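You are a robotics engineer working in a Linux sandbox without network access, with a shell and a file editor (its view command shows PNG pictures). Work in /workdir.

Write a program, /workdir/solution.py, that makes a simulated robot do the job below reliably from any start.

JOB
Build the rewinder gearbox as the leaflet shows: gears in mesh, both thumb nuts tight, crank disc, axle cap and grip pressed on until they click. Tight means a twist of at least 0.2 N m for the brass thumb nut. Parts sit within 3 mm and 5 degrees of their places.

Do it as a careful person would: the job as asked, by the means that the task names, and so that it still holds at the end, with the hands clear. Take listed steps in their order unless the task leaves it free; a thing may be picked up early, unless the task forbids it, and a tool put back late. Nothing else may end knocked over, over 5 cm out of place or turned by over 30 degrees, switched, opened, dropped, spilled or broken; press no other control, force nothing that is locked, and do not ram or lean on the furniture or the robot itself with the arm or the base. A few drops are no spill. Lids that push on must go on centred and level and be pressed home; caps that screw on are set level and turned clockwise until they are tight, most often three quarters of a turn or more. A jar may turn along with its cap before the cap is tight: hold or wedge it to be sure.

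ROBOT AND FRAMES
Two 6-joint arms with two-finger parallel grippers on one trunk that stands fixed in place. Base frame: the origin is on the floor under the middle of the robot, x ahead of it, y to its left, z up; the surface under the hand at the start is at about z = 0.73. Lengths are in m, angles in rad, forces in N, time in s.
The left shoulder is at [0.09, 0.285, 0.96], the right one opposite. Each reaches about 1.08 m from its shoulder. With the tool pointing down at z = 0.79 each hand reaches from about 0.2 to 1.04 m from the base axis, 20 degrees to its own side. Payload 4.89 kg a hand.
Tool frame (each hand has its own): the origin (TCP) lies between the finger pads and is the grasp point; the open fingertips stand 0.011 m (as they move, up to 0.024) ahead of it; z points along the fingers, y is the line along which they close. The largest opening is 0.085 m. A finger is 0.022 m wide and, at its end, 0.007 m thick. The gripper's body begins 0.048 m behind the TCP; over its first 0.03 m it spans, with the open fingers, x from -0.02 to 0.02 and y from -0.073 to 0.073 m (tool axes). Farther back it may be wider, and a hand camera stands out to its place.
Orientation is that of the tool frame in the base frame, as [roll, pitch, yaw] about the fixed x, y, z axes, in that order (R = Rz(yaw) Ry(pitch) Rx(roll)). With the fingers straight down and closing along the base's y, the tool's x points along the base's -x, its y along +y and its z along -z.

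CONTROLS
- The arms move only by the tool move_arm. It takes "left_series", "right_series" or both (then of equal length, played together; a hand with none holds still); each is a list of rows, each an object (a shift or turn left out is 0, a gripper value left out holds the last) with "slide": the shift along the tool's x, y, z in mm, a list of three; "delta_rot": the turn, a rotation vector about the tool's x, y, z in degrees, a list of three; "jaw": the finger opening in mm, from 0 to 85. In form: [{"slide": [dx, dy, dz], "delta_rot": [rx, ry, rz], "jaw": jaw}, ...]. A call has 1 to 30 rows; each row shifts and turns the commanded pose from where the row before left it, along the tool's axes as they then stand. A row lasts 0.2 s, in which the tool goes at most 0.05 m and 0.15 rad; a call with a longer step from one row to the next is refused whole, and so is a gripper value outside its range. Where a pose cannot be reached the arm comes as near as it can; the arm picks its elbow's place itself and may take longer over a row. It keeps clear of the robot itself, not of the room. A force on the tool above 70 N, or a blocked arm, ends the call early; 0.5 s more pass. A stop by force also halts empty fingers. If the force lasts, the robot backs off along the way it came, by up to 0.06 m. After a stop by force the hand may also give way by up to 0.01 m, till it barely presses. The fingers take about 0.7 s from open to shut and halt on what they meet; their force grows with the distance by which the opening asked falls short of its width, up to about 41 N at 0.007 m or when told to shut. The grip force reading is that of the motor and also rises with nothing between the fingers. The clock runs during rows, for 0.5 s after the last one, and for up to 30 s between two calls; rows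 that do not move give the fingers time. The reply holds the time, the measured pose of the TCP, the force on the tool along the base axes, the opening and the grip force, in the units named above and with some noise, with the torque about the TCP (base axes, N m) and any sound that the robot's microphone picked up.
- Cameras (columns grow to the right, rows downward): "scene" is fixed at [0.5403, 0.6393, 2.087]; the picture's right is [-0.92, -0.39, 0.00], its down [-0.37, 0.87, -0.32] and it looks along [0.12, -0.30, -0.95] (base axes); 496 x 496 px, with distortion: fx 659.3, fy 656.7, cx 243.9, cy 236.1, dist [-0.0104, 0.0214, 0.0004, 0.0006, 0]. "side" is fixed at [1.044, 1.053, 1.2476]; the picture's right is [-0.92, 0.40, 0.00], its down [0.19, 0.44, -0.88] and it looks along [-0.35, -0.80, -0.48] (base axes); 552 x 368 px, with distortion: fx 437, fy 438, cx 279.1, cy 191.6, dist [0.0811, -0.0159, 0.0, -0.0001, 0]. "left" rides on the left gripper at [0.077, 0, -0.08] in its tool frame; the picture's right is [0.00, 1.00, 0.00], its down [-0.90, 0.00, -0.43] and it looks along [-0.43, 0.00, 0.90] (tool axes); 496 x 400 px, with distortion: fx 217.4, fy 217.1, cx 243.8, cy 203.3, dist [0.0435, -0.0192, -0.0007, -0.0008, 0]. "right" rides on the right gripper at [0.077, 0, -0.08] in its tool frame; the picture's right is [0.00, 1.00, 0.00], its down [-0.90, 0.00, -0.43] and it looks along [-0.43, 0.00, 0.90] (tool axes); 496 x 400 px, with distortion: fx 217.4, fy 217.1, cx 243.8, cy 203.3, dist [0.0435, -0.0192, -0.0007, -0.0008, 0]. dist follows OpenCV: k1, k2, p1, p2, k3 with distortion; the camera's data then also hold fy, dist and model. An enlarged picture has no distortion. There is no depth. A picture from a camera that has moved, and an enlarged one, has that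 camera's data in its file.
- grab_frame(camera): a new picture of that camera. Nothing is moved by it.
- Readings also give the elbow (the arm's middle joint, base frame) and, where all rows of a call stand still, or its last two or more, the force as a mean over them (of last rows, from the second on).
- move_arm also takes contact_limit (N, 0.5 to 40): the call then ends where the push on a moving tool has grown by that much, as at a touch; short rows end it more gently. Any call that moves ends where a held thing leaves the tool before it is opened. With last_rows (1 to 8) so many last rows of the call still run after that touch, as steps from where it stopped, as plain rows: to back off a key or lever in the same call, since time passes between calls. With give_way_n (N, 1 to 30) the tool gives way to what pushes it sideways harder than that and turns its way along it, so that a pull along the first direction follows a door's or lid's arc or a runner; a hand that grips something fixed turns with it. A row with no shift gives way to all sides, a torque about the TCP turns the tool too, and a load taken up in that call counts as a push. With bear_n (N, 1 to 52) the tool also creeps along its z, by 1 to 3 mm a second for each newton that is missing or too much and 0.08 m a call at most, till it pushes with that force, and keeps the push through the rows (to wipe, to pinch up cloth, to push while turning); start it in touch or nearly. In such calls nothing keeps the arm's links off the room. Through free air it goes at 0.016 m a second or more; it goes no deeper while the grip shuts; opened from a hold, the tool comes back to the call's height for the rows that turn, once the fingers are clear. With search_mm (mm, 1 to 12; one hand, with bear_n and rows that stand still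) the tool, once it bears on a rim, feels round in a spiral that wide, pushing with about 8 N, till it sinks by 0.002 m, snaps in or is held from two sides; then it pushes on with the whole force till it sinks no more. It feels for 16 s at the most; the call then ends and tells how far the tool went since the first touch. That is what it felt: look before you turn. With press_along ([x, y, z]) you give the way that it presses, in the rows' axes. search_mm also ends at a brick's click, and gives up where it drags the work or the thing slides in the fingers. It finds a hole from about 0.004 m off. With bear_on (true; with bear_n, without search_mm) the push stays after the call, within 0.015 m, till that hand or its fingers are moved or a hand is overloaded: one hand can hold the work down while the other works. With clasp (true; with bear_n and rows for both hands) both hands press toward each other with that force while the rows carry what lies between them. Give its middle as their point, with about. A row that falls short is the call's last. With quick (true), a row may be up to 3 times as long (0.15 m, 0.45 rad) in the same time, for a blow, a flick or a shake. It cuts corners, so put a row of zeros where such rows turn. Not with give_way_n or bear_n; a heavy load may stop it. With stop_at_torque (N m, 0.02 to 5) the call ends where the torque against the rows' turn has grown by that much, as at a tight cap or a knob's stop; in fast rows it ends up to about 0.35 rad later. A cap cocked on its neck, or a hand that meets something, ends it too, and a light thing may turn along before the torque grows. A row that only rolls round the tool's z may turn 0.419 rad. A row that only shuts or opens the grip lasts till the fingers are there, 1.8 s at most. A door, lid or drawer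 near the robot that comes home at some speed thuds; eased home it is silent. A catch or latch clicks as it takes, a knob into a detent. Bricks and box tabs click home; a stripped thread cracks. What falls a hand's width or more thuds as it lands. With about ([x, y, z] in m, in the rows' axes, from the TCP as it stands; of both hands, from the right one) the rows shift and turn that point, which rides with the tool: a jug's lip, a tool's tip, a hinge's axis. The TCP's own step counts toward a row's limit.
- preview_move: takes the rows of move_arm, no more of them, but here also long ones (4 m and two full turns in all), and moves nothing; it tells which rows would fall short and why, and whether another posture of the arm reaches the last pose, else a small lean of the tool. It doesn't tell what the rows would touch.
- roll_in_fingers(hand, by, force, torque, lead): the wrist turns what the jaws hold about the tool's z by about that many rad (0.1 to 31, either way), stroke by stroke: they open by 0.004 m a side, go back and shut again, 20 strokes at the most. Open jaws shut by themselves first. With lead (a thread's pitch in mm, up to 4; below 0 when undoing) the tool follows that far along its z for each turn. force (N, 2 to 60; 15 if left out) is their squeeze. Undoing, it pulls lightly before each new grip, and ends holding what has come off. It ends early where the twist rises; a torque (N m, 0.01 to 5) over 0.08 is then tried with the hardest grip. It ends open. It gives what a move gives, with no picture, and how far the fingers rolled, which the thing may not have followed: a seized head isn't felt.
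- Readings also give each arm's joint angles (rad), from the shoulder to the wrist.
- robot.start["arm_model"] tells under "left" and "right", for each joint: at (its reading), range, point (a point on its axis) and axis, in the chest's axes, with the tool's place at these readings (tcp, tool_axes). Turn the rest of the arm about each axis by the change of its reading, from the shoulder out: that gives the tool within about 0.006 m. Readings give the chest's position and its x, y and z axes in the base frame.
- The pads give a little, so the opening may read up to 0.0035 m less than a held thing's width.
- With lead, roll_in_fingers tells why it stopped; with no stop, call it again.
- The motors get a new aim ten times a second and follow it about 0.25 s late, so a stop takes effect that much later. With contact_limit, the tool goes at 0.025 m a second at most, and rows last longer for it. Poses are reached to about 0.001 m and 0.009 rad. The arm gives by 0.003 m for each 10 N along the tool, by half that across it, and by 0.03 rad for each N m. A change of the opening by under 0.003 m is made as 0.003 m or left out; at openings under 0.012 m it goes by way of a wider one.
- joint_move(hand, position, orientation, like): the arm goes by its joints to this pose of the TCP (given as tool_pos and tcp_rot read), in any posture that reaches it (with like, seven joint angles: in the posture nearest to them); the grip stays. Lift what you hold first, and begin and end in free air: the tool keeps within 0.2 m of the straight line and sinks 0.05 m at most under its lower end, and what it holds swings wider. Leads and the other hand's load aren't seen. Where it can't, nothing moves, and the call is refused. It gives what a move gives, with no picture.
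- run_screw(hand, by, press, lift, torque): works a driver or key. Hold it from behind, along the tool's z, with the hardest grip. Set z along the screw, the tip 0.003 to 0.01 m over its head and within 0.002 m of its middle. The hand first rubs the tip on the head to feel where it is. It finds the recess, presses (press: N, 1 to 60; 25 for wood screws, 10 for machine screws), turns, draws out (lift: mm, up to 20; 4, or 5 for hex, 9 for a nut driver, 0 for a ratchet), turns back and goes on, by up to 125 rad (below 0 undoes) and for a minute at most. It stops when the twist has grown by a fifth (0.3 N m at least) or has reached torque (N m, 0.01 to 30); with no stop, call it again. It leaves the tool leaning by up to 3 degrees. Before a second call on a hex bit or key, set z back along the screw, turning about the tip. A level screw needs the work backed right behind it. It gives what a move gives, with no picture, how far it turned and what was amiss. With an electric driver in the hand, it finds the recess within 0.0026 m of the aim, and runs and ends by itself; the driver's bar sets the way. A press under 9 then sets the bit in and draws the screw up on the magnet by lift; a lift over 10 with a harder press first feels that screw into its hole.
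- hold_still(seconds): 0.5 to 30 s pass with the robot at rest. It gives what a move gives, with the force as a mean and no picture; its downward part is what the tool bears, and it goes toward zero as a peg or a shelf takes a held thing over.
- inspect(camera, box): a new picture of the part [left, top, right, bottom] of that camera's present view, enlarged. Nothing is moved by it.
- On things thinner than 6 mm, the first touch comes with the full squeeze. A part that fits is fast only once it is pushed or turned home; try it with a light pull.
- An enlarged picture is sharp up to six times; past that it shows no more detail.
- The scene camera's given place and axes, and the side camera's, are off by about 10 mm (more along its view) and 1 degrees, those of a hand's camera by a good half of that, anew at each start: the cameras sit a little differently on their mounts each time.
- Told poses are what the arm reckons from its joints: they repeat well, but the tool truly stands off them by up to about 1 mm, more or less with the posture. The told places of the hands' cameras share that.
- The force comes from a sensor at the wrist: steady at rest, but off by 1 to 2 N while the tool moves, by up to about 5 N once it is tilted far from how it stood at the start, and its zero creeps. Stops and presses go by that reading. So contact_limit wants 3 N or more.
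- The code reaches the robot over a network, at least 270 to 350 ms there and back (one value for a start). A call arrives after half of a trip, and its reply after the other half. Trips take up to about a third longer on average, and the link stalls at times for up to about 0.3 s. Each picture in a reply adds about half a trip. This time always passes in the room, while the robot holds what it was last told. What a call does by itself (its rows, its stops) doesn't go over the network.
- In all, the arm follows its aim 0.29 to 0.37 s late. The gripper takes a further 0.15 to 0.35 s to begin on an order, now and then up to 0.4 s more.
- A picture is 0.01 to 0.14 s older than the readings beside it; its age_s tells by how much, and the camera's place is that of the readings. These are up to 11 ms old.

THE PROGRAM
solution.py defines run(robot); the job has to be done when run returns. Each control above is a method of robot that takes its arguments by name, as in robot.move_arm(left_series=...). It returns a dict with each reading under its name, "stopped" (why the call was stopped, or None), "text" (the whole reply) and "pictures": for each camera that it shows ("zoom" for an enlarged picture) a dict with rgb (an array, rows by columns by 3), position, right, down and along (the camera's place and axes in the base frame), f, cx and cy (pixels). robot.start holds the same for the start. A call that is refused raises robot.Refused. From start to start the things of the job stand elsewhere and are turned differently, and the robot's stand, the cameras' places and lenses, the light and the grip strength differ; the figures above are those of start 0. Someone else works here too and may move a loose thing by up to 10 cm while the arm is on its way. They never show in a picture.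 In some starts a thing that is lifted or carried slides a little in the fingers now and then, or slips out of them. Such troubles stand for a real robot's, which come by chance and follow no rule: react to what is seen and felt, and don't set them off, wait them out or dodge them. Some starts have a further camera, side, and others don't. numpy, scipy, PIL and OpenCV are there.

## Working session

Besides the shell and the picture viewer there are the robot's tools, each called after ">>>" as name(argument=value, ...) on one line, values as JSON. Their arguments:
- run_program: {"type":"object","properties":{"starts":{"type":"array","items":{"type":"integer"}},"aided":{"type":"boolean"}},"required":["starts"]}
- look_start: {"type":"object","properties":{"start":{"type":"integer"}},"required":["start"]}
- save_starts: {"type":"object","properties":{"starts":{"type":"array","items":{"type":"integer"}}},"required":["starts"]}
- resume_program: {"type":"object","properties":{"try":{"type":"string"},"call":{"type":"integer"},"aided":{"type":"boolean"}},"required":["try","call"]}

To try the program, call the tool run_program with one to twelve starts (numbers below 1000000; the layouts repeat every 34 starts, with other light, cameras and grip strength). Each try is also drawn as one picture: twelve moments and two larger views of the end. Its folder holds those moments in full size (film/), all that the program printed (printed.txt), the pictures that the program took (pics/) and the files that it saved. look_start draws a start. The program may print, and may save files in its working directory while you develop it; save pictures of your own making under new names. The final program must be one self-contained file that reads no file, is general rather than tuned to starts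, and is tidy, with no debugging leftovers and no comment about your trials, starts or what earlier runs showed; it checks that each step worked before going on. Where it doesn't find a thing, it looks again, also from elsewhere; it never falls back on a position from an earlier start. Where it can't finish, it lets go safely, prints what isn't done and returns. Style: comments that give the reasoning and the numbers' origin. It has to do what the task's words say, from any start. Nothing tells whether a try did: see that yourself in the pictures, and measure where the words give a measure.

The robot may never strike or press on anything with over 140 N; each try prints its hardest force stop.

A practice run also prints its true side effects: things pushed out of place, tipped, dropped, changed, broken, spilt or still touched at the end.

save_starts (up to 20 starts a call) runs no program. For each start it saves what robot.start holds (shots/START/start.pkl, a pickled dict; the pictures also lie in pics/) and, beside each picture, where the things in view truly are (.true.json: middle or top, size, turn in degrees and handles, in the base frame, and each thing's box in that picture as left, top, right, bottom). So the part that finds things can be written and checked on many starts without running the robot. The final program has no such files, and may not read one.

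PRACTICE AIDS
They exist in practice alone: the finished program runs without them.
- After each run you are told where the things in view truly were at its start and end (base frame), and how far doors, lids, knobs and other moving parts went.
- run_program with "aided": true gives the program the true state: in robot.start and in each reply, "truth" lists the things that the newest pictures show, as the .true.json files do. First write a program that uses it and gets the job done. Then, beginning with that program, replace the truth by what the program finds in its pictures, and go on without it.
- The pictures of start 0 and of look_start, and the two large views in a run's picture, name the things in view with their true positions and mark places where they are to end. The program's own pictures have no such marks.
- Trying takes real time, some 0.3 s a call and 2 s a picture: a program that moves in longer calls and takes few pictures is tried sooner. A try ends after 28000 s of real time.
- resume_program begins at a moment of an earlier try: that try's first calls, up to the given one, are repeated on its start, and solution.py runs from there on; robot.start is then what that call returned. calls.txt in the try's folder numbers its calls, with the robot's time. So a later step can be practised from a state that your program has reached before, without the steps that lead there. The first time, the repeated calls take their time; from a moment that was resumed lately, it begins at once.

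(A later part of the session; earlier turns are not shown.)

```bash
cd /workdir && cat src/80_handler.py && cat src/25_kit.py
```

```text
# ---------------------------------------------------------------------------
# Taking parts up and setting them down
# ---------------------------------------------------------------------------

TOUCH = 4.5        # N: over the 1 to 2 N that the force is off by in motion, under the 5 to 7 N that slide the base


class Handler(Surveyor):
    def __init__(self, robot):
        super().__init__(robot)
        self.grasp = None             # the grasp on the load
        self.setbacks = 0             # in the present step
        self.chance = np.random.default_rng(0)

    def whim(self):
        return 4 * self.setbacks * self.chance.random()

    def back_out(self):
        """Draw the hand back from between things. From the base it rises by feel, till it is over the pins."""
        arm = self.arm
        if angle_between(arm.aim.axis, -UP) > 10 * DEG or not self.over_base(arm.aim.p, 10 * MM):
            arm.move(backed(arm.aim, BACK_OFF), step=0.012)
            return
        tallest = max(t.pose(t.kind.corners)[:, 2].max() for t in [self.bench.base, *self.bench.mounted])
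        rise = tallest + 10 * MM - self.underside(arm.aim)
        if rise > 0 and arm.feel(UP * rise, TOUCH, 4 * MM) > 0:
            raise Trouble('the hand is caught on the gearbox')

    def trace_board(self, thing):
        """Where a part lies near the board's edge, the close views of it also tell just where the edge runs."""
        board = self.bench.board
        off_edge = np.abs(np.abs(board.pose.local(thing.middle)[:2]) - BOARD.boxes[0, 2:4]).min()
        if off_edge < thing.kind.extent + 25 * MM:
            for view in thing.views:
                view.screens = [screen for screen in view.screens if screen[0] is not BOARD] + [(thing.kind, thing.pose)]
            fit = refine(thing.views, BOARD, board.pose, (4, 2.5, 1.5, 0.8), stiff((4, 4, 0.5), (0.01, 0.01, 0.2)), MM)
            if fit.share > 0.3:
                board.pose = levelled(fit.pose, board.pose.p[2])

    def pick(self, thing, grasp):
        """Take the part and lift it clear. A last look shows whether it is still there, and just where."""
        arm, kind = self.arm, thing.kind
        self.travel(backed(grasp.tool, BACK_OFF), grasp.opening)
        view = self.close_look(thing, 6 * MM)
        fit = refine([view], kind, thing.pose, (1.5, 0.8, 0.5, 0.3), stiff((3, 3, 0.4), (0.1, 0.1, 3)))
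        shift = (fit.pose(kind.middle) - thing.middle) * (1, 1, 0)
        if fit.share < 0.4 or np.linalg.norm(shift) > 2.5 * MM:
            thing.sure = False
            return False
        thing.pose = thing.pose.shifted(shift)
        short = arm.feel(grasp.tool.p + shift - arm.aim.p, TOUCH, 4 * MM)
        if short < 1.5 * MM:
            grasp.held = centred(kind, arm.pose.inverse() @ thing.pose)
            arm.set_jaw(0)
            # The pads give by up to 3.5 mm. A tube taken by its ends may swing round between them.
            if abs(arm.opening - grasp.width) < 4.5 * MM or (grasp.width not in kind.holds and arm.opening > 6 * MM):
                self.bench.loose.remove(thing)
                self.load, self.grasp, grasp.shut = Thing(kind, grasp.held), grasp, arm.opening
                lifted = arm.aim.shifted(UP * 25 * MM)
                if Posture(lifted).possible() and not self.over_base(thing.middle):
                    arm.move(lifted, step=0.012)
                else:
                    self.back_out()
                return True
            arm.set_jaw(max(grasp.opening, arm.opening + 10 * MM))
        thing.sure = False
        self.setbacks += 1
        self.back_out()
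        return False

    def let_go(self, play):
        """Open by play. Returns the part where it was let go."""
        thing = self.in_hand()[0]
        self.arm.set_jaw(min(self.grasp.shut + play, OPEN))
        self.load = None
        return thing

    def note_fall(self, thing):
        """A part that has left the hand is looked for first on the board below."""
        thing.pose = thing.pose.shifted(UP * (self.bench.top - lowest(thing.kind, thing.pose)))
        thing.sure = False
        self.bench.loose.append(thing)

    def set_down(self):
        """Put the load on a free place of the board, upright if the grasp allows."""
        tool = plan_set_down(self.bench, self.load.kind, self.load.pose, self.grasp.width, self.grasp.lean)
        if not tool:
            raise Trouble('no free place on the board')
        self.travel(tool.shifted(UP * 25 * MM))
        self.arm.feel(-UP * 26.5 * MM, TOUCH - 1, 2 * MM)
        self.note_fall(self.let_go(12 * MM))
        self.back_out()

    def restage(self, thing):
        """Move a part that lies, leans, is far off or is hemmed in; failing that, one that is in the way."""
        bench = self.bench
        beside = sorted(set(bench.near(thing.middle, 0.06)) & set(bench.loose) - {thing},
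                        key=lambda t: np.linalg.norm(t.middle - thing.middle))
        for part in [thing] + beside:
            def onward(grasp):
                held = centred(part.kind, grasp.tool.inverse() @ part.pose)
                return 0 if plan_set_down(bench, part.kind, held, grasp.width, grasp.lean, [part]) else None

            self.trace_board(part)
            grasp = plan_grasp(bench, part, False, onward, self.whim)
            if grasp:
                return self.pick(part, grasp) and self.set_down()
        thing.sure = False
        raise Trouble(f'no way to take the {thing.kind.name}')

    def fetch(self, seat):
        """Take the part for this seat along its axis, after setting it up for that if need be."""
        for _ in range(8):
            thing, plans = self.locate(seat.kind), {}

            def onward(grasp):
                held = grasp.tool.inverse() @ thing.pose
                key = (grasp.width, round(held.p[2] / MM)) if seat.kind.round else grasp
                if key not in plans:
                    plans[key] = plan_seating(self.bench.without([thing]), seat, held, grasp.width)
                return plans[key] and plans[key][0]

            self.trace_board(thing)
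            grasp = thing.tilt < 3 * DEG and plan_grasp(self.bench, thing, True, onward, self.whim)
            if not grasp:
                self.restage(thing)
            elif self.pick(thing, grasp):
                return
        raise Trouble(f'the {seat.kind.name} could not be taken')

    def measure_load(self):
        """Look how the load sits in the fingers. Returns its pose in the room, or None if it can't be made out.

        One view tells the part's bearing well but its distance poorly. So the fit is held to where
        the part was taken across the fingers, and is free along them, which is the way it slides.
        """
        kind = self.load.kind
        views = [self.eye.zoom(self.in_hand()[0].pose(kind.corners), 8 * MM)]
        tool = tool_of(views[0])
        taken = tool @ self.grasp.held
        weights = stiff((0.35, 1.5, 4), (1, 2, 9), tool.R)
        fit = best(refine(views, kind, start, (1.5, 0.8, 0.5, 0.3), weights) for start in phases(kind, taken))
        if fit.share < 0.6:
            leans = [turn(tool.R[:, 1] * a * DEG) @ taken.R for a in range(-24, 25, 6)]
            floor = lowest(kind, taken) + np.array([-16, 3]) * MM
            for guess in search(views, kind, leans, taken(kind.middle), MM, floor, keep=3):
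                fit = best([fit] + [refine(views, kind, start, stiffness=weights) for start in phases(kind, guess)])
        if fit.share < 0.35:
            return None
        # Unless it has clearly slid, it is at the point of the line of sight nearest to where it was taken.
        pose, moved = fit.pose, fit.pose(kind.middle) - taken(kind.middle)
        if np.linalg.norm(moved) < 1.8 * MM:
            sight = unit(pose(kind.middle) - views[0].camera.p)
            pose = pose.shifted(-sight * (sight @ moved))
        self.load.pose = tool.inverse() @ pose
        return pose

    def bring_base_near(self):
        """Slide the base a little if a stud is out of reach. It is taken across its middle, astride the pins."""
        bench, arm = self.bench, self.arm
        self.examine_all()
        self.find_base()
        # It is to stay within 5 cm and 30 degrees of its place; it goes farther only if nothing else will do.
        movable = [t for t in bench.loose if t.kind is not BRIDGE]
        for farthest, cleared in itertools.product((45 * MM, 0.12), ([], movable)):
            bare, plans = bench.without(cleared), {}

            def onward(grasp):
                plans[grasp] = plan_shift(bare, grasp, farthest)
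                return plans[grasp] and plans[grasp][0]

            grasp = plan_grasp(bare, bench.base, True, onward, self.whim)
            if grasp:
                break
        else:
            raise Trouble('the base is out of reach')
        start, goal = bench.base.pose, plans[grasp][1]
        if cleared:
            return self.restage(min(cleared, key=lambda t: min(
                BASE.distance(pose.local(t.pose(t.kind.skin))).min() for pose in (start, goal))))
        self.travel(backed(grasp.tool, BACK_OFF), OPEN)
        if arm.feel(grasp.tool.p - arm.aim.p, TOUCH, 4 * MM) > MM:
            raise Trouble('something is in the way beside the base')
        arm.set_jaw(0)
        if abs(arm.opening - grasp.width) < 4.5 * MM:
            arm.move(goal @ start.inverse() @ arm.aim, step=0.005)
            bench.base_is_at(goal)
        arm.set_jaw(OPEN)
        self.back_out()
        self.find_base()


# ---------------------------------------------------------------------------
# The kit. Sizes (mm) were measured in enlarged pictures of the hand's camera.
# ---------------------------------------------------------------------------

class Kind(Shape):
    """A sort of part: its shape, how many there are, and where the pads may take it.

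    holds: (size between the pads, and the heights between which it has that size).
    A reversible part is the same either way up; a round one has no front.
    """

    def __init__(self, name, tint, holds=(), count=1, reversible=False, round=True, **shape):
        super().__init__(tint, **shape)
        self.name, self.count, self.reversible, self.round = name, count, reversible, round
        self.holds = np.array(holds, float) * MM
        # The lean from which it safely falls back on its foot: 30 degrees short of tipping.
        foot = np.hypot(*self.corners[self.corners[:, 2] < MM, :2].T).max(initial=0)
        self.steadiness = max(np.arctan2(foot, self.height / 2) - 30 * DEG, 0)
        self.skin = np.vstack([self.corners, self.creases(6 * MM, False)[0]])


def gear(tint, hub=(), pinion=True):
    """A wheel of 24 teeth under a pinion of 10, and on some a hub (radius, top)."""
    holds = [(51.4, 0.8, 7.3)] + ([(2 * r, 17, top) for r, top in hub] or [(22.7, 8, 15.5)])
    return Kind(f'{tint} gear', tint, holds, teeth=(24, 21.35, 25.7, 0.85, 7.2),
                drums=[(0, 0, 21.35, 0, 7.9), (0, 0, 7.3, 7.9, 17)] + [(0, 0, r, 17, top) for r, top in hub],
                rings=[(0, 0, 2.68, z) for z in (0, hub[0][1] if hub else 17)],
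                bulk=[(0, 0, 11, 8, 15.5)] * pinion)


def tube(name, tint, radius, height, bore, count=1):
    return Kind(name, tint, [(2 * radius, 0, height)], count, reversible=True,
                drums=[(0, 0, radius, 0, height)], rings=[(0, 0, bore, 0), (0, 0, bore, height)])


def knob(name, tint, seam, shoulder):
    """A tube that a dome of 3 mm closes at the top. A seam shows where the bore ends."""
    return Kind(name, tint, [(13, 0, shoulder)], drums=[(0, 0, 6.5, 0, shoulder)],
                rings=[(0, 0, 2.7, 0), (0, 0, 6.5, seam)],
                bulk=[(0, 0, 5, shoulder, shoulder + 1.5), (0, 0, 3, shoulder, shoulder + 3)])


PINS = (-51.75, -17.25, 17.25, 51.75)     # along the base, from the red dot to the blue one
PIN_TIPS = (55, 55, 55, 70)
STUDS = (-103.75, 103.75)
STUD_TIP = 62
CRANK = 17.5                              # the crank pin's distance from the disc's middle
BASE_DOTS = [(tint, (x, -30, 8)) for tint, x in zip(('red', 'yellow', 'green', 'blue'), PINS)]
BRIDGE_DOT = ('blue', (68.8, 0, 6))

BASE = Kind('base', 'grey', [(70, 2, 8)], round=False, boxes=[(0, 0, 118, 35, 3, 8)],
            drums=[(x, 0, 6.9, 8, 9) for x in PINS] + [(x, 0, 3, 8, STUD_TIP - 1.3) for x in STUDS]
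            + [(x, 0, 2.5, 9, tip - 1) for x, tip in zip(PINS, PIN_TIPS)],
            rings=[(x, -30, 3.3, 8) for x in PINS], bulk=[(x, 0, 3, 0, 3) for x in STUDS])
BRIDGE = Kind('bridge', 'grey', [(28, 0, 6)], round=False, boxes=[(0, 0, 116, 14, 0, 6)],
              rings=[(x, 0, 3.25, 6) for x in STUDS] + [(x, 0, 2.7, 6) for x in PINS[:3]]
              + [(PINS[3], 0, 7.7, 6), (68.8, 0, 3.3, 6)])
RED, YELLOW, GREEN = gear('red', [(5.9, 36)]), gear('yellow', [(5.9, 27)]), gear('green')
BLUE = gear('blue', [(5.5, 27)], pinion=False)
SHORT, MEDIUM, TALL = (tube(f'{size} spacer', 'white', 7, height, 2.65)
                       for size, height in (('short', 9), ('medium', 18), ('tall', 27)))
PILLAR = tube('pillar', 'black', 8, 38, 3.27, count=2)
NUT = Kind('thumb nut', 'brass', [(24.5, 3.5, 12.6)], count=2, drums=[(0, 0, 12.25, 3.5, 12.7)],
           rings=[(0, 0, 3.25, 13), (0, 0, 3.25, 0)], bulk=[(0, 0, 6, 0, 3.5)])
DISC = Kind('crank disc', 'orange', [(48, 0, 9)], round=False,
            drums=[(0, 0, 24, 0, 9), (CRANK, 0, 2.9, 9, 27.3)], rings=[(0, 0, 5.65, z) for z in (0, 9)])
CAP = knob('axle cap', 'red', 6.9, 10)
GRIP = knob('grip', 'purple', 19.6, 24)
# Large parts come first, so that a small one is not looked for on top of them.
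# From afar the three spacers all look like the medium one.
LOOSE_KINDS = (BRIDGE, RED, YELLOW, GREEN, BLUE, DISC, NUT, PILLAR, GRIP, CAP, MEDIUM)

# The work place: a board 12 mm thick, the leaflet that leans away behind it, and the two
# rests that hold the bridge 9 mm over the board. The leaflet's frame is in the board's.
BOARD = Kind('board', 'tan', round=False, boxes=[(0, 0, 350, 150, 0, 12)])
LEAFLET = Kind('leaflet', 'white', boxes=[(0, 0, 215, 3, 0, 305)])
LEAFLET_FOOT = Pose((0, 0.172, 0), turn(-EX * 30 * DEG))
RESTS = Kind('bridge rests', 'grey', boxes=[(x, 0, 5, 21, -9, 0) for x in (-59, 59)])
TABLE_HEIGHT = 0.73
```

```bash
cd /workdir && cat src/90_builder.py
```

```text
# ---------------------------------------------------------------------------
# Building the gearbox
# ---------------------------------------------------------------------------

HOVER = 5 * MM     # a part's foot over the tip of its pin while it is lined up
SEATED = 2.5 * MM  # the job allows 3 mm; a gear that rests tooth on tooth is 6 mm high
TIGHT = 0.2        # N m, from the job's words
PITCH = 1.0        # mm, of the studs' M6 thread
TRIES = 6          # for each step

# The leaflet's steps in its order.
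STEPS = (Seat(RED, PINS[0], foot=9, tip=55),
         Seat(SHORT, PINS[1], foot=9, tip=55),
         Seat(YELLOW, PINS[1], foot=18, tip=55),
         Seat(MEDIUM, PINS[2], foot=9, tip=55),
         Seat(GREEN, PINS[2], foot=27, tip=55),
         Seat(TALL, PINS[3], foot=9, tip=70),
         Seat(BLUE, PINS[3], foot=36, tip=70),
         *(Seat(PILLAR, x, foot=8, tip=62) for x in STUDS),
         Seat(BRIDGE, 0, foot=46, tip=70, mouth=62),
         *(Seat(NUT, x, foot=52, tip=62, stop=58) for x in STUDS),
         Seat(DISC, PINS[3], foot=53.5, tip=70, mouth=63, stop=55.5),
         Seat(CAP, PINS[3], foot=63.5, tip=70, stop=65.5),
         Seat(GRIP, CRANK, foot=9.5, tip=28.5, stop=11, bearer=DISC))


class Builder(Handler):
    def track_crank(self):
        """The disc turns with the gears; its crank pin shows how far. Returns whether that was under 20 degrees."""
        disc = self.bench.built(DISC)
        views, weights = [self.close_look(disc, 6 * MM)], stiff((0.15, 0.15, 0.3), (0.1, 0.1, 30))
        ways = [disc.pose.R @ R for R in spins(5)]
        guess = search(views, DISC, ways, disc.middle, 0, disc.pose.p[2] + PLUS_MINUS * MM)[0]
        fit = best(refine(views, DISC, Pose(disc.pose.p, R), (1.5, 0.8, 0.5, 0.3), weights)
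                   for R in (disc.pose.R, guess.R))
        before, disc.pose = disc.pose, levelled(Pose(disc.pose.p, fit.pose.R))
        return angle_between(before.R[:, 0], disc.pose.R[:, 0]) < 20 * DEG

    def line_up(self, seat):
        """Bring the load's foot over its pin, by what the camera shows of both. Returns the height to let go at."""
        bench, arm = self.bench, self.arm
        for _ in range(3):
            plan = plan_seating(bench, seat, self.load.pose, self.grasp.width)
            if not plan:
                self.set_down()
                raise Trouble(f'no room to put the {seat.kind.name} on')
            _, seated, lift = plan
            # It may hang lower than it did, so it arrives 12 mm higher than it is lined up.
            upright = Pose(self.load.pose.p, swing(self.load.pose.axis, -UP) @ self.load.pose.R)
            self.travel(seated.shifted(UP * (seat.rise + HOVER + 12 * MM)) @ upright.inverse())
            if self.base_stands() and (seat.bearer is BASE or self.track_crank()):
                break
        else:
            raise Trouble('the base is not where it seemed')
        # Each move lands some 0.3 mm off by chance, so the corrections are averaged over three stations.
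        for count, above in enumerate(np.array([8, 4, 0]) * MM, 1):
            part = self.measure_load()
            if not part or angle_between(self.load.pose.axis, -UP) > 6 * DEG:
                self.set_down()
                raise Trouble(f'the {seat.kind.name} has shifted in the fingers')
            goal = seat.pose(bench).shifted(UP * (seat.rise + HOVER + above))
            off = goal.p - part.p
            if np.linalg.norm(off[:2]) < 1.5 * MM:
                off[:2] /= count
            # One view tells a lean to about a degree; less than that is left alone.
            righted = swing(part.axis, UP) if angle_between(part.axis, UP) > 2 * DEG else np.eye(3)
            spin = 0 if seat.kind.round else wrap(bearing(goal.R[:, 0]) - bearing(part.R[:, 0]))
            arm.move(arm.aim.turned(turn(UP * spin) @ righted, part.p).shifted(off), step=0.008)
        return lift

    def work_down(self, seat, bottom, lift):
        """Feel the lined-up load down its pin. bottom is the tool's height with the part home. Returns what is left."""
        arm, kind = self.arm, seat.kind
        free, pin = arm.force, seat.pose(self.bench).p

        def sink():
            arm.feel(UP * min(bottom + lift - 0.5 * MM - arm.aim.p[2], -0.5 * MM), TOUCH, 2 * MM)

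        def left():
            return arm.pose.p[2] - bottom - lift - seat.rest

        sink()
        if arm.pose.p[2] - bottom > seat.entered:
            arm.play([arm.aim] * 2, bear_n=5, search_mm=4)
        for twist in (5, 5, -15, -5, 12.5):
            if left() < (1.5 * MM if kind is BRIDGE else SEATED) or arm.pose.p[2] - bottom > seat.entered:
                break
            if kind.teeth:
                # Tooth meets tooth: ease it and turn it by part of a tooth. The arm yields 0.15 mm to each newton.
                eased = arm.aim.shifted(np.clip((arm.force - free) * (1, 1, 0) * 0.15 * MM, -MM, MM) + UP * 1.5 * MM)
                arm.move(eased, eased.turned(turn(UP * twist * DEG), pin))
                sink()
            elif kind is BRIDGE and twist > 0:
                # The studs are thicker below their thread. A degree of turn sweeps both holes over that shoulder.
                arm.play([arm.aim @ Pose(R=turn(UP * a * DEG / 2)) for a in (0, 0, 1, 2, 1, 0, -1, -2, -1, 0, 0)],
                         bear_n=5)
            else:
                arm.play([arm.aim] * 2, bear_n=8, search_mm=1.5)
        return left()

    def lower(self, seat):
        """Thread the load on its pin and take it down as far as it goes."""
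        arm = self.arm
        for _ in range(2):
            lift = self.line_up(seat)
            hover = arm.aim.p[2]
            if self.work_down(seat, hover - seat.rise - HOVER, lift) < SEATED + 0.5 * MM:
                return
            # One that can't be drawn off again is let go on its pin; the look that follows tells how it sits.
            if arm.feel(UP * (hover + 8 * MM - arm.aim.p[2]), 1.5 * TOUCH) > HOVER + 8 * MM:
                return
        self.set_down()
        raise Trouble(f'the {seat.kind.name} does not go on its pin')

    def put_on(self, seat):
        for _ in range(4):
            if self.load or in_reach(self.bench.base.pose, 4 * MM):
                break
            self.bring_base_near()
        if self.load and self.load.kind is not seat.kind:
            self.set_down()
        if not self.load:
            self.fetch(seat)
        self.arm.heard = ''
        self.lower(seat)
        self.bench.mounted[STEPS.index(seat):] = [Thing(seat.kind, self.in_hand()[0].pose, sure=False)]
        if seat.kind is NUT:
            # Half a turn takes up the thread while the nut is still held square.
            self.load, centred_tool = None, self.arm.aim
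            self.arm.roll(np.pi, PITCH, TIGHT)
            self.arm.move(centred_tool)
        else:
            self.let_go(8 * MM)
        self.back_out()

    def inspect_seat(self, seat):
        """The pose in which a close look finds the part on its pin, or None if two looks from two sides don't."""
        bench, kind, rays = self.bench, seat.kind, [UP]
        # The pin holds the part in place, but the crank pin can swing aside.
        swing_mm = 0.2 if seat.bearer is BASE else 2
        for _ in range(2):
            self.travel(self.eye.viewpoint(bench, bench.mounted[-1], rays))
            if not self.base_stands():
                self.travel(self.eye.viewpoint(bench, bench.mounted[-1], rays))
            pose = seat.pose(bench)
            span = np.vstack([pose(kind.corners), pose(kind.corners + UP * seat.rise / 2)])
            views = [self.eye.zoom(span, 5 * MM, self.screens(bench.mounted[-1]))]
            rays.append(views[0].camera.p - pose.p)
            ways = [pose.R @ R for R in (spins(10) if kind is DISC else [np.eye(3)])]
            guess = search(views, kind, ways, pose(kind.middle), 2 * int(swing_mm) * MM,
                           pose.p[2] + np.array([-2 * MM, seat.rise]))[0]
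            fit = best(refine(views, kind, start, (1.5, 0.8, 0.5, 0.3), stiff((0.2, swing_mm, 9), (1, 1, 9), pose.R))
                       for coarse in (guess, pose.shifted(UP * seat.rest / 2)) for start in phases(kind, coarse))
            if fit.share > 0.45 and fit.colour > 0.1:
                return fit.pose
        return None

    def is_on(self, seat, within):
        """Look whether the part is on its pin, at most within over its seat. One that has stuck counts as loose."""
        bench, kind, home = self.bench, seat.kind, seat.pose(self.bench)
        # Till the look has told, the hand keeps clear of where the part was last, or else of its seat.
        if len(bench.mounted) == STEPS.index(seat):
            on_pin = [t for t in bench.loose if t.kind is kind and np.linalg.norm((t.pose.p - home.p)[:2]) < 5 * MM]
            bench.loose = [t for t in bench.loose if t not in on_pin]
            bench.mounted.append(on_pin[0] if on_pin else Thing(kind, home))
        bench.mounted[-1].sure = False
        pose = self.inspect_seat(seat)
        bench.mounted.pop()
        if not pose:
            return False
        bench.loose = [t for t in bench.loose if t.kind is not kind or (t.sure and not self.over_base(t.middle))]
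        if seat.bearer is DISC:
            disc = bench.built(DISC)
            disc.pose = Pose(disc.pose.p, turn(UP * bearing(pose.p - disc.pose.p)))
        home = seat.pose(bench)
        height = (pose(kind.corners) - home(kind.corners))[:, 2].max()
        if height > seat.rest + SEATED:
            bench.loose.append(Thing(kind, pose))
            return False
        home = home.shifted(UP * (within if height <= within + SEATED else seat.rest))
        bench.mounted.append(Thing(kind, levelled(Pose(home.p, pose.R)) if kind is DISC else home))
        return height <= within + SEATED

    def reach_over(self, seat, height, opening, gap):
        """Bring the upright hand over the mounted part. Returns the tool's pose with the fingertips at height on it.

        The tips are those at the gap to which the fingers will shut.
        """
        bench, part = self.bench, self.bench.mounted[-1]
        for _ in range(3):
            tools = [Pose(seat.pose(bench).p + UP * (height + fingertip(gap)), pointing(bearing(part.pose.R[:, 0]) + a))
                     for a in np.arange(0, 360, 15) * DEG]
            tools = [tool for tool in tools if Posture(tool.shifted(UP * 20 * MM)).possible(0.002)]
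            if not tools:
                raise Trouble(f'the {seat.kind.name} is out of reach')
            # The camera sees most of the base when the fingers close across it.
            tool = max(tools, key=lambda t: min(bench.room(t.shifted(UP * 3 * MM), opening) / MM, 1.5)
                       + abs(t.R[:, 1] @ bench.base.pose.R[:, 1]) - 0.1 * Posture(t).roll ** 2)
            self.travel(tool.shifted(UP * 20 * MM), opening)
            before = seat.pose(bench)
            if self.base_stands():
                tool = tool.shifted(seat.pose(bench).p - before.p)
                self.arm.move(tool.shifted(UP * 15 * MM))
                return tool
        raise Trouble('the base is not where it seemed')

    def twist_home(self):
        """Shut on the nut and turn on. Returns the highest torque that it stood.

        The pads slip at 0.2 to 0.4 N m, by how they lie on the nut's 16 facets, so they go over a whole one.
        """
        arm, torques = self.arm, []
        free, opening = arm.moment[2], arm.opening
        arm.set_jaw(0)
        while len(torques) < 9 and (len(torques) < 2 or TIGHT / 3 < max(torques) < 2 * TIGHT):
            arm.play([arm.aim @ Pose(R=turn(UP * 3 * DEG))])
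            torques.append(arm.moment[2] - free)
        arm.set_jaw(opening)
        return max(torques)

    def tighten(self, seat):
        """Run the nut down, some six turns, and make it tight with a quarter to spare."""
        arm, width = self.arm, NUT.holds[0, 0]
        # The fingertips stay 5.5 mm over the bridge, since each call follows the thread down by up to 3 mm.
        tool = self.reach_over(seat, 5.5 * MM, width + 12 * MM, width)
        if arm.feel(tool.p - arm.aim.p, TOUCH) > MM:
            raise Trouble('the fingers do not get round the thumb nut')
        torque = 0
        for _ in range(5):
            arm.roll(31 if torque < TIGHT / 2 else 3, PITCH, 1.5 * TIGHT)
            arm.move(tool, jaw=width + 12 * MM)
            torque = max(torque, self.twist_home())
            if torque > 1.25 * TIGHT:
                return
        if torque < TIGHT:
            raise Trouble('the thumb nut does not get tight')

    def press(self, seat):
        """Push the part home with the fingertips, a little harder each time, till it is heard to snap in."""
        arm = self.arm
        # On the disc the fingers stand either side of the axle; a push fit takes 45 N at the most.
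        top, gap = (DISC.drums[0, 4], 18 * MM) if seat.kind is DISC else (seat.kind.height, 0.0)
        tool = self.reach_over(seat, top, gap, gap)
        if arm.feel(tool.p - UP * 2 * MM - arm.aim.p, TOUCH, 2 * MM) > seat.rest + 7 * MM:
            raise Trouble(f'the fingers do not get to the {seat.kind.name}')
        for force in (12, 20, 28, 36, 44, 52):
            arm.play([arm.aim] * 8, bear_n=force)
            if 'snap' in arm.heard or 'click' in arm.heard:
                break
        else:
            raise Trouble(f'the {seat.kind.name} did not click')
        part = self.bench.mounted[-1]
        part.pose = Pose(seat.pose(self.bench).p, part.pose.R)
        # The push bends open fingers in, so that they count as holding the disc till they are opened wider.
        arm.play([arm.aim.shifted(UP * z * MM) for z in (2, 4, 4, 4, 8)], jaw=1.4 * gap)

    def step(self, seat):
        """One try at a step of the leaflet. After a setback, a look tells how far the step has got."""
        if self.load or not (self.setbacks and self.is_on(seat, seat.rest)):
            self.put_on(seat)
            if not self.is_on(seat, seat.rest):
                raise Trouble(f'the {seat.kind.name} is not on its seat')
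        if seat.kind is NUT:
            self.tighten(seat)
            self.back_out()
            if not self.is_on(seat, 0.0):
                raise Trouble('the thumb nut is not down on the bridge')
        elif seat.rest:
            self.press(seat)
            self.back_out()

    def recover(self):
        """After a trouble: feel whether the load is still there, and get the hand into free air."""
        arm = self.arm
        arm.rest()
        # Fingers that have lost a part shut on nothing, or on its pin.
        if self.load and abs(arm.opening - self.grasp.shut) > 3 * MM:
            self.note_fall(self.let_go(8 * MM))
        elif not self.load:
            arm.set_jaw(min(arm.opening + 8 * MM, OPEN))
        if self.bench and self.room(arm.aim, arm.opening) < 10 * MM:
            self.back_out()

    def persist(self, action, *arguments):
        """Try till it works. Returns None, or the last trouble."""
        self.setbacks, trouble = 0, None
        for _ in range(TRIES):
            try:
                if trouble:
                    self.recover()
                action(*arguments)
                return None
            except (Trouble, self.robot.Refused) as error:
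                self.setbacks, trouble = self.setbacks + 1, error
        return trouble

    def withdraw(self):
        """Leave the hand empty and clear. A part that finds no place is lowered by feel where it is."""
        if self.load and self.setbacks < 2:
            self.set_down()
        elif self.load:
            self.arm.feel(UP * (self.bench.table - self.underside(self.arm.aim)), TOUCH)
            self.let_go(12 * MM)
            self.back_out()
        if self.bench:
            self.travel(HUB)


def run(robot):
    builder = Builder(robot)
    trouble, left = builder.persist(builder.survey), list(STEPS)
    while left and not trouble:
        trouble = builder.persist(builder.step, left[0])
        if not trouble:
            del left[0]
    if trouble:
        builder.persist(builder.recover)
        print(f'Stopped: {trouble}. Not done: ' + ', '.join(seat.kind.name for seat in left) + '.')
    if builder.persist(builder.withdraw):
        print('The hand could not be drawn clear.')
    elif not trouble:
        print('The gearbox is built.')
```

```bash
cd /workdir && cat src/30_vision.py
```

```text
# ---------------------------------------------------------------------------
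# Vision: pictures, a coarse search by templates and a fine fit to edges
# ---------------------------------------------------------------------------

# Hue (degrees), its tolerance, and the saturation range over which a pixel
# begins to count. Yellow and brass share the board's hue, so they need more
# saturation; the cutting mat is a bluer green (hue 150) than the gear.
HUES = {'red': (358, 11, 0.25, 0.45), 'orange': (19, 9, 0.40, 0.60), 'yellow': (47, 13, 0.50, 0.70),
        'brass': (40, 13, 0.48, 0.68), 'green': (122, 17, 0.15, 0.35), 'blue': (222, 16, 0.30, 0.50),
        'purple': (266, 20, 0.22, 0.42), 'tan': (42, 22, 0.08, 0.2)}


def ramp(x, low, high):
    return np.clip((x - low) / (high - low), 0, 1)


def likeness(rgb, tint):
    """How much each pixel looks like this material, from 0 to 1."""
    hue, saturation, value = cv2.split(cv2.cvtColor(rgb / np.float32(255), cv2.COLOR_RGB2HSV))
    if tint == 'white':
        return ramp(rgb[..., 2] / np.float32(255), 0.3, 0.9) * ramp(saturation, 0.3, 0.08)
    if tint == 'black':
        return ramp(value, 0.42, 0.2) * ramp(saturation * value, 0.16, 0.08)
    if tint == 'grey':
        return ramp(saturation, 0.22, 0.12) * ramp(value, 0.72, 0.6) * ramp(value, 0.12, 0.22)
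    centre, width, low, high = HUES[tint]
    off = np.abs((hue - centre + 180) % 360 - 180)
    return ramp(off, 1.4 * width, 0.8 * width) * ramp(saturation, low, high) * ramp(value, 0.05, 0.12)


class View:
    """A picture without distortion and its pinhole camera (x right, y down, z along)."""

    def __init__(self, rgb, camera, f, centre, told=None, screens=()):
        self.rgb = rgb
        self.camera = camera
        self.f = f
        self.centre = np.array(centre, float)
        self.told = told                 # the camera's pose before its mount error is taken out
        self.screens = list(screens)     # (shape, pose) of known things that may hide the subject
        self.known = np.ones(rgb.shape[:2], np.uint8)
        self._smooth = None

    def project(self, points):
        seen = self.camera.local(points)
        return self.centre + self.f * seen[..., :2] / np.maximum(seen[..., 2:], 1e-3)

    def on_plane(self, pixels, z):
        """Where the rays through these pixels meet the height z."""
        flat = (np.asarray(pixels, float) - self.centre) / self.f
        ray = np.concatenate([flat, np.ones_like(flat[..., :1])], axis=-1) @ self.camera.R.T
        return self.camera.p + ray * (z - self.camera.p[2]) / ray[..., 2:]

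    def covers(self, pixels, border=0):
        size = np.array(self.rgb.shape[1::-1]) - 1
        return ((pixels >= border) & (pixels <= size - border)).all(axis=-1)

    def matrix(self):
        lens = np.array([[self.f, 0, self.centre[0]], [0, self.f, self.centre[1]], [0, 0, 1]])
        return lens @ self.camera.R.T

    def smooth(self):
        if self._smooth is None:
            self._smooth = cv2.GaussianBlur(self.rgb.astype(np.float32), (0, 0), 0.8)
        return self._smooth

    def hidden(self, points):
        result = np.zeros(len(points), bool)
        for shape, pose in self.screens:
            result |= shape.hides(pose.local(points), pose.local(self.camera.p), 0.3 * MM)
        return result


def from_above(views, middle, half, grain, heading=0.0):
    """Pictures taken from one spot, redrawn for a camera there that looks straight down.

    A level thing then keeps its shape wherever it lies. The result spans
    middle +- half (x along heading), with grain metres to a pixel.
    """
    camera = Pose(views[0].camera.p, turn(UP * heading) @ np.diag([1.0, -1, -1]))
    size = np.ceil(2 * np.broadcast_to(half, 2) / grain).astype(int)
    result = View(np.zeros((size[1], size[0], 3), np.uint8), camera,
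                  (camera.p[2] - middle[2]) / grain, (0, 0), screens=views[0].screens)
    result.centre = (size - 1) / 2 - result.project(middle)
    result.known[:] = 0
    for view in views:
        shrink = grain * view.f / np.linalg.norm(middle - camera.p)
        source = cv2.GaussianBlur(view.rgb, (0, 0), max(0.3, 0.4 * shrink))
        warp = result.matrix() @ np.linalg.inv(view.matrix())
        inside = cv2.warpPerspective(255 * view.known, warp, tuple(size)) == 255
        drawn = cv2.warpPerspective(source, warp, tuple(size), borderMode=cv2.BORDER_REPLICATE)
        use = inside | (result.known == 0)
        result.rgb[use] = drawn[use]
        result.known[inside] = 1
    return result


def evidence(view, tint, grain):
    """Three maps for templates: edge direction (doubled angle, two maps) and the material."""
    image = np.log(cv2.GaussianBlur(view.rgb.astype(np.float32), (0, 0), 0.6) + 25)
    gx, gy = (cv2.Sobel(image, cv2.CV_32F, *order) / 8 for order in ((1, 0), (0, 1)))
    xx, yy, xy = (gx * gx).mean(axis=2), (gy * gy).mean(axis=2), (gx * gy).mean(axis=2)
    # Faint and strong edges count alike once they stand above the picture's grain.
    scale = cv2.erode(view.known, np.ones((5, 5))) / (xx + yy + 0.035 ** 2)
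    like = likeness(view.rgb, tint).astype(np.float32)
    contrast = (like - cv2.GaussianBlur(like, (0, 0), 3 * MM / grain)) * view.known
    maps = [cv2.GaussianBlur(m * scale, (0, 0), 0.8) for m in (xx - yy, 2 * xy)]
    return cv2.merge([*maps, contrast * np.float32(grain / MM)])


def outline(view, shape, pose, step, with_teeth=True):
    """The shape's visible edge points, their pixels and the edges' normals in the picture."""
    points, tangents = shape.edges(pose.local(view.camera.p), step, with_teeth)
    pixels = view.project(pose(points))
    along = view.project(pose(points + 0.1 * MM * tangents)) - pixels
    length = np.linalg.norm(along, axis=1) / (0.1 * MM * view.f / np.linalg.norm(pose.p - view.camera.p))
    keep = (length > 0.25) & ~view.hidden(pose(points))
    along = unit(along[keep])
    return points[keep], pixels[keep], np.c_[-along[:, 1], along[:, 0]], np.minimum(length[keep], 1.0)


def silhouette(view, shape, pose, size, corner=(0, 0)):
    mask = np.zeros(size, np.uint8)
    for hull in shape.hulls:
        pixels = np.round((view.project(pose(hull)) - corner) * 8).astype(np.int32)
        cv2.fillConvexPoly(mask, cv2.convexHull(pixels), 1, shift=3)
    return mask


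def template_scores(view, maps, shape, pose, grain):
    """Score of the posed shape for each pixel to which its middle could be shifted."""
    middle = view.project(pose(shape.middle))
    reach = int(np.abs(view.project(pose(shape.corners)) - middle).max()) + 3
    size = 2 * reach + 1
    step = max(1.2 * MM, 2 * grain)
    _, pixels, normals, lengths = outline(view, shape, pose, step, with_teeth=False)
    template = np.zeros((size, size, 3), np.float32)
    template[..., 2] = 2 * silhouette(view, shape, pose, (size, size), middle - reach)
    column, row = np.clip(np.round(pixels - middle + reach).astype(int), 0, size - 1).T
    weight = lengths * step / grain
    template[row, column, 0] = weight * (normals[:, 0] ** 2 - normals[:, 1] ** 2)
    template[row, column, 1] = weight * 2 * normals[:, 0] * normals[:, 1]
    scores = sum(cv2.filter2D(m, -1, t, borderType=cv2.BORDER_CONSTANT)
                 for m, t in zip(cv2.split(maps), cv2.split(template)))
    # An edge that the template has and the picture lacks counts against it.
    return (scores - 0.25 * weight.sum()) * grain / MM


def search(views, shape, rotations, middle, span, floor, keep=1):
    """Poses at which the shape may stand, best first.

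    Its middle lies within span of middle sideways, and its lowest point between the two heights of floor.
    """
    grain = np.clip(shape.extent / 28, 0.4 * MM, 2 * MM)
    flats = [from_above([v], middle, span + np.ptp(floor) + 1.5 * shape.extent, grain) for v in views]
    maps = [evidence(flat, shape.tint, grain) for flat in flats]
    rises = [-((shape.corners - shape.middle) @ R[2]).min() for R in rotations]
    steps = np.arange(-(span // (1.5 * grain)), span // (1.5 * grain) + 1) * 1.5 * grain
    heights = np.arange(floor[0] + min(rises), floor[1] + max(rises) + 2 * grain, 1.5 * grain)
    grid = np.stack(np.meshgrid(heights, middle[1] + steps, middle[0] + steps, indexing='ij')[::-1], axis=-1)
    cells = [np.clip(np.round(flat.project(grid)).astype(int), 0, flat.rgb.shape[0] - 1) for flat in flats]
    found = []
    for R, rise in zip(rotations, rises):
        pose = Pose(middle - R @ shape.middle, R)
        layers = slice(*np.searchsorted(heights, (floor[0] + rise - grain, floor[1] + rise + grain)))
        total = sum(template_scores(flat, m, shape, pose, grain)[cell[layers, ..., 1], cell[layers, ..., 0]]
                    for flat, m, cell in zip(flats, maps, cells))
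        found.append((total.max(), pose.shifted(grid[layers].reshape(-1, 3)[total.argmax()] - middle)))
    return [pose for _, pose in sorted(found, key=lambda f: -f[0])[:keep]]


def scan(view, shape, rotations, middle, half, heading=0.0, keep=4):
    """The best (score, pose) pairs of the shape in one view, with its middle at the height of middle."""
    grain = np.clip(np.sqrt(shape.extent * MM) / 5, 0.7 * MM, 4 * MM)
    flat = from_above([view], middle, np.add(half, 1.3 * shape.extent), grain, heading)
    maps = evidence(flat, shape.tint, grain)
    scores = np.array([template_scores(flat, maps, shape, Pose(middle - R @ shape.middle, R), grain)
                       for R in rotations])
    best = scores.max(axis=0)
    rows, columns = np.nonzero((best == cv2.dilate(best, np.ones((9, 9)))) & (best > 0))
    places = flat.on_plane(np.c_[columns, rows], middle[2])
    inside = (np.abs((places - middle) @ turn(UP * heading))[:, :2] <= half).all(axis=1)
    found = []
    for k in np.argsort(np.where(inside, -best[rows, columns], np.inf))[:min(keep, inside.sum())]:
        R = rotations[scores[:, rows[k], columns[k]].argmax()]
        found.append((best[rows[k], columns[k]], Pose(places[k] - R @ shape.middle, R)))
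    return found


def edge_matches(view, shape, pose, reach, step):
    """For each model edge point, the nearest clear edge of the picture within reach (m).

    Returns model points, matched pixels, normals, and weights (0 where there is none).
    """
    points, pixels, normals, lengths = outline(view, shape, pose, step)
    radius = max(2.5, reach * view.f / np.linalg.norm(pose(shape.middle) - view.camera.p))
    keep = view.covers(pixels, radius + 4)
    points, pixels, normals, lengths = points[keep], pixels[keep], normals[keep], lengths[keep]
    if not len(points):
        return points, pixels, normals, lengths, lengths
    offsets = np.arange(-np.ceil(radius) - 2, np.ceil(radius) + 2.5)
    along = np.c_[normals[:, 1], -normals[:, 0]]
    strips = []
    for side in (-1.5, 0, 1.5):
        at = (pixels + side * along)[:, None] + offsets[None, :, None] * normals[:, None]
        strips.append(cv2.remap(view.smooth(), at.astype(np.float32), None, cv2.INTER_LINEAR))
    profile = np.mean(strips, axis=0)
    across = np.linalg.norm(profile[:, 2:] - profile[:, :-2], axis=2) / 2
    lengthwise = np.linalg.norm(strips[2] - strips[0], axis=2)[:, 1:-1] / 3
    before, here, after = across[:, :-2], across[:, 1:-1], across[:, 2:]
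    # A peak must be sharp, above the noise, and of an edge that runs the model's way.
    noise = 2.0 + 0.012 * np.linalg.norm(profile[:, 2:-2], axis=2)
    clear = here ** 2 / (here ** 2 + noise ** 2) * ramp(lengthwise[:, 1:-1] / (here + 1e-3), 0.8, 0.4)
    clear *= (here > before) & (here >= after)
    offsets = offsets[2:-2]
    merit = clear * (here + 1e-3) ** 0.2 * np.exp(-0.5 * (offsets / (0.7 * radius)) ** 2)
    pick = np.arange(len(points)), merit.argmax(axis=1)
    bend = np.minimum(before[pick] - 2 * here[pick] + after[pick], -1e-6)
    shift = offsets[pick[1]] + np.clip(0.5 * (before[pick] - after[pick]) / bend, -0.5, 0.5)
    return points, pixels + shift[:, None] * normals, normals, clear[pick] * lengths, lengths


def misfit(view, pose, points, pixels, normals):
    """Distances (m, at the part) of the projected model points from their matched edges."""
    world = pose(points)
    return ((view.project(world) - pixels) * normals).sum(axis=1) * view.camera.local(world)[:, 2] / view.f


class Fit:
    """A pose with the share and the length (mm) of the model's edges that the pictures confirm."""

    def __init__(self, pose, share, length, colour):
        self.pose, self.share, self.length, self.colour = pose, share, length, colour
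        self.score = length * (1 - 0.35 / max(share, 0.01))


def refine(views, shape, pose, reaches=(2.0, 1.2, 0.7, 0.4, 0.3), stiffness=None, step=None):
    """Fit the pose to the edges in all views, with a window (mm) that narrows each round.

    stiffness (6 x 6, for a shift of the middle and a turn about it, world axes)
    holds the pose to where it began, in units of one edge point.
    """
    step = step or max(0.8 * MM, shape.extent / 40)
    stiffness = np.zeros((6, 6)) if stiffness is None else stiffness
    scale = np.r_[np.ones(3), np.full(3, shape.extent)]
    moved = np.zeros(6)
    for reach in np.array(reaches) * MM:
        matches = [edge_matches(view, shape, pose, reach, step) for view in views]
        for _ in range(3):
            middle = pose(shape.middle)
            normal, pull = np.diag(0.02 * scale ** 2) + stiffness, -stiffness @ moved
            for view, (points, pixels, normals, weights, _) in zip(views, matches):
                error = misfit(view, pose, points, pixels, normals)
                flat = (pixels - view.centre) / view.f
                slope = np.c_[normals, -(normals * flat).sum(axis=1)] @ view.camera.R.T
                jacobian = np.c_[slope, np.cross(pose(points) - middle, slope)]
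                weights = weights / (1 + (error / (0.5 * reach)) ** 2) ** 2
                normal += jacobian.T @ (jacobian * weights[:, None])
                pull -= jacobian.T @ (error * weights)
            change = np.linalg.solve(normal, pull)
            moved += change
            pose = pose.turned(turn(change[3:]), middle).shifted(change[:3])
    return judge(views, shape, pose, step)


def judge(views, shape, pose, step):
    confirmed, expected, colours = 0.0, 1e-9, [np.zeros((1, 3), np.uint8)]
    for view in views:
        points, pixels, normals, weights, lengths = edge_matches(view, shape, pose, 0.5 * MM, step)
        pixel = np.linalg.norm(pose.p - view.camera.p) / view.f
        error = misfit(view, pose, points, pixels, normals) / max(0.25 * MM, 0.8 * pixel)
        confirmed += (weights * np.exp(-0.5 * error ** 2)).sum()
        expected += lengths.sum()
        # The colour is taken just inside the edges, since the rest may be hidden.
        inside = view.project(pose(points + 1.2 * MM * unit(shape.middle - points)))
        column, row = np.round(inside[view.covers(inside)]).astype(int).T
        colours.append(view.rgb[row, column])
    colour = float(likeness(np.vstack(colours)[None], shape.tint).mean())
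    return Fit(pose, confirmed / expected, confirmed * step / MM, colour)
```

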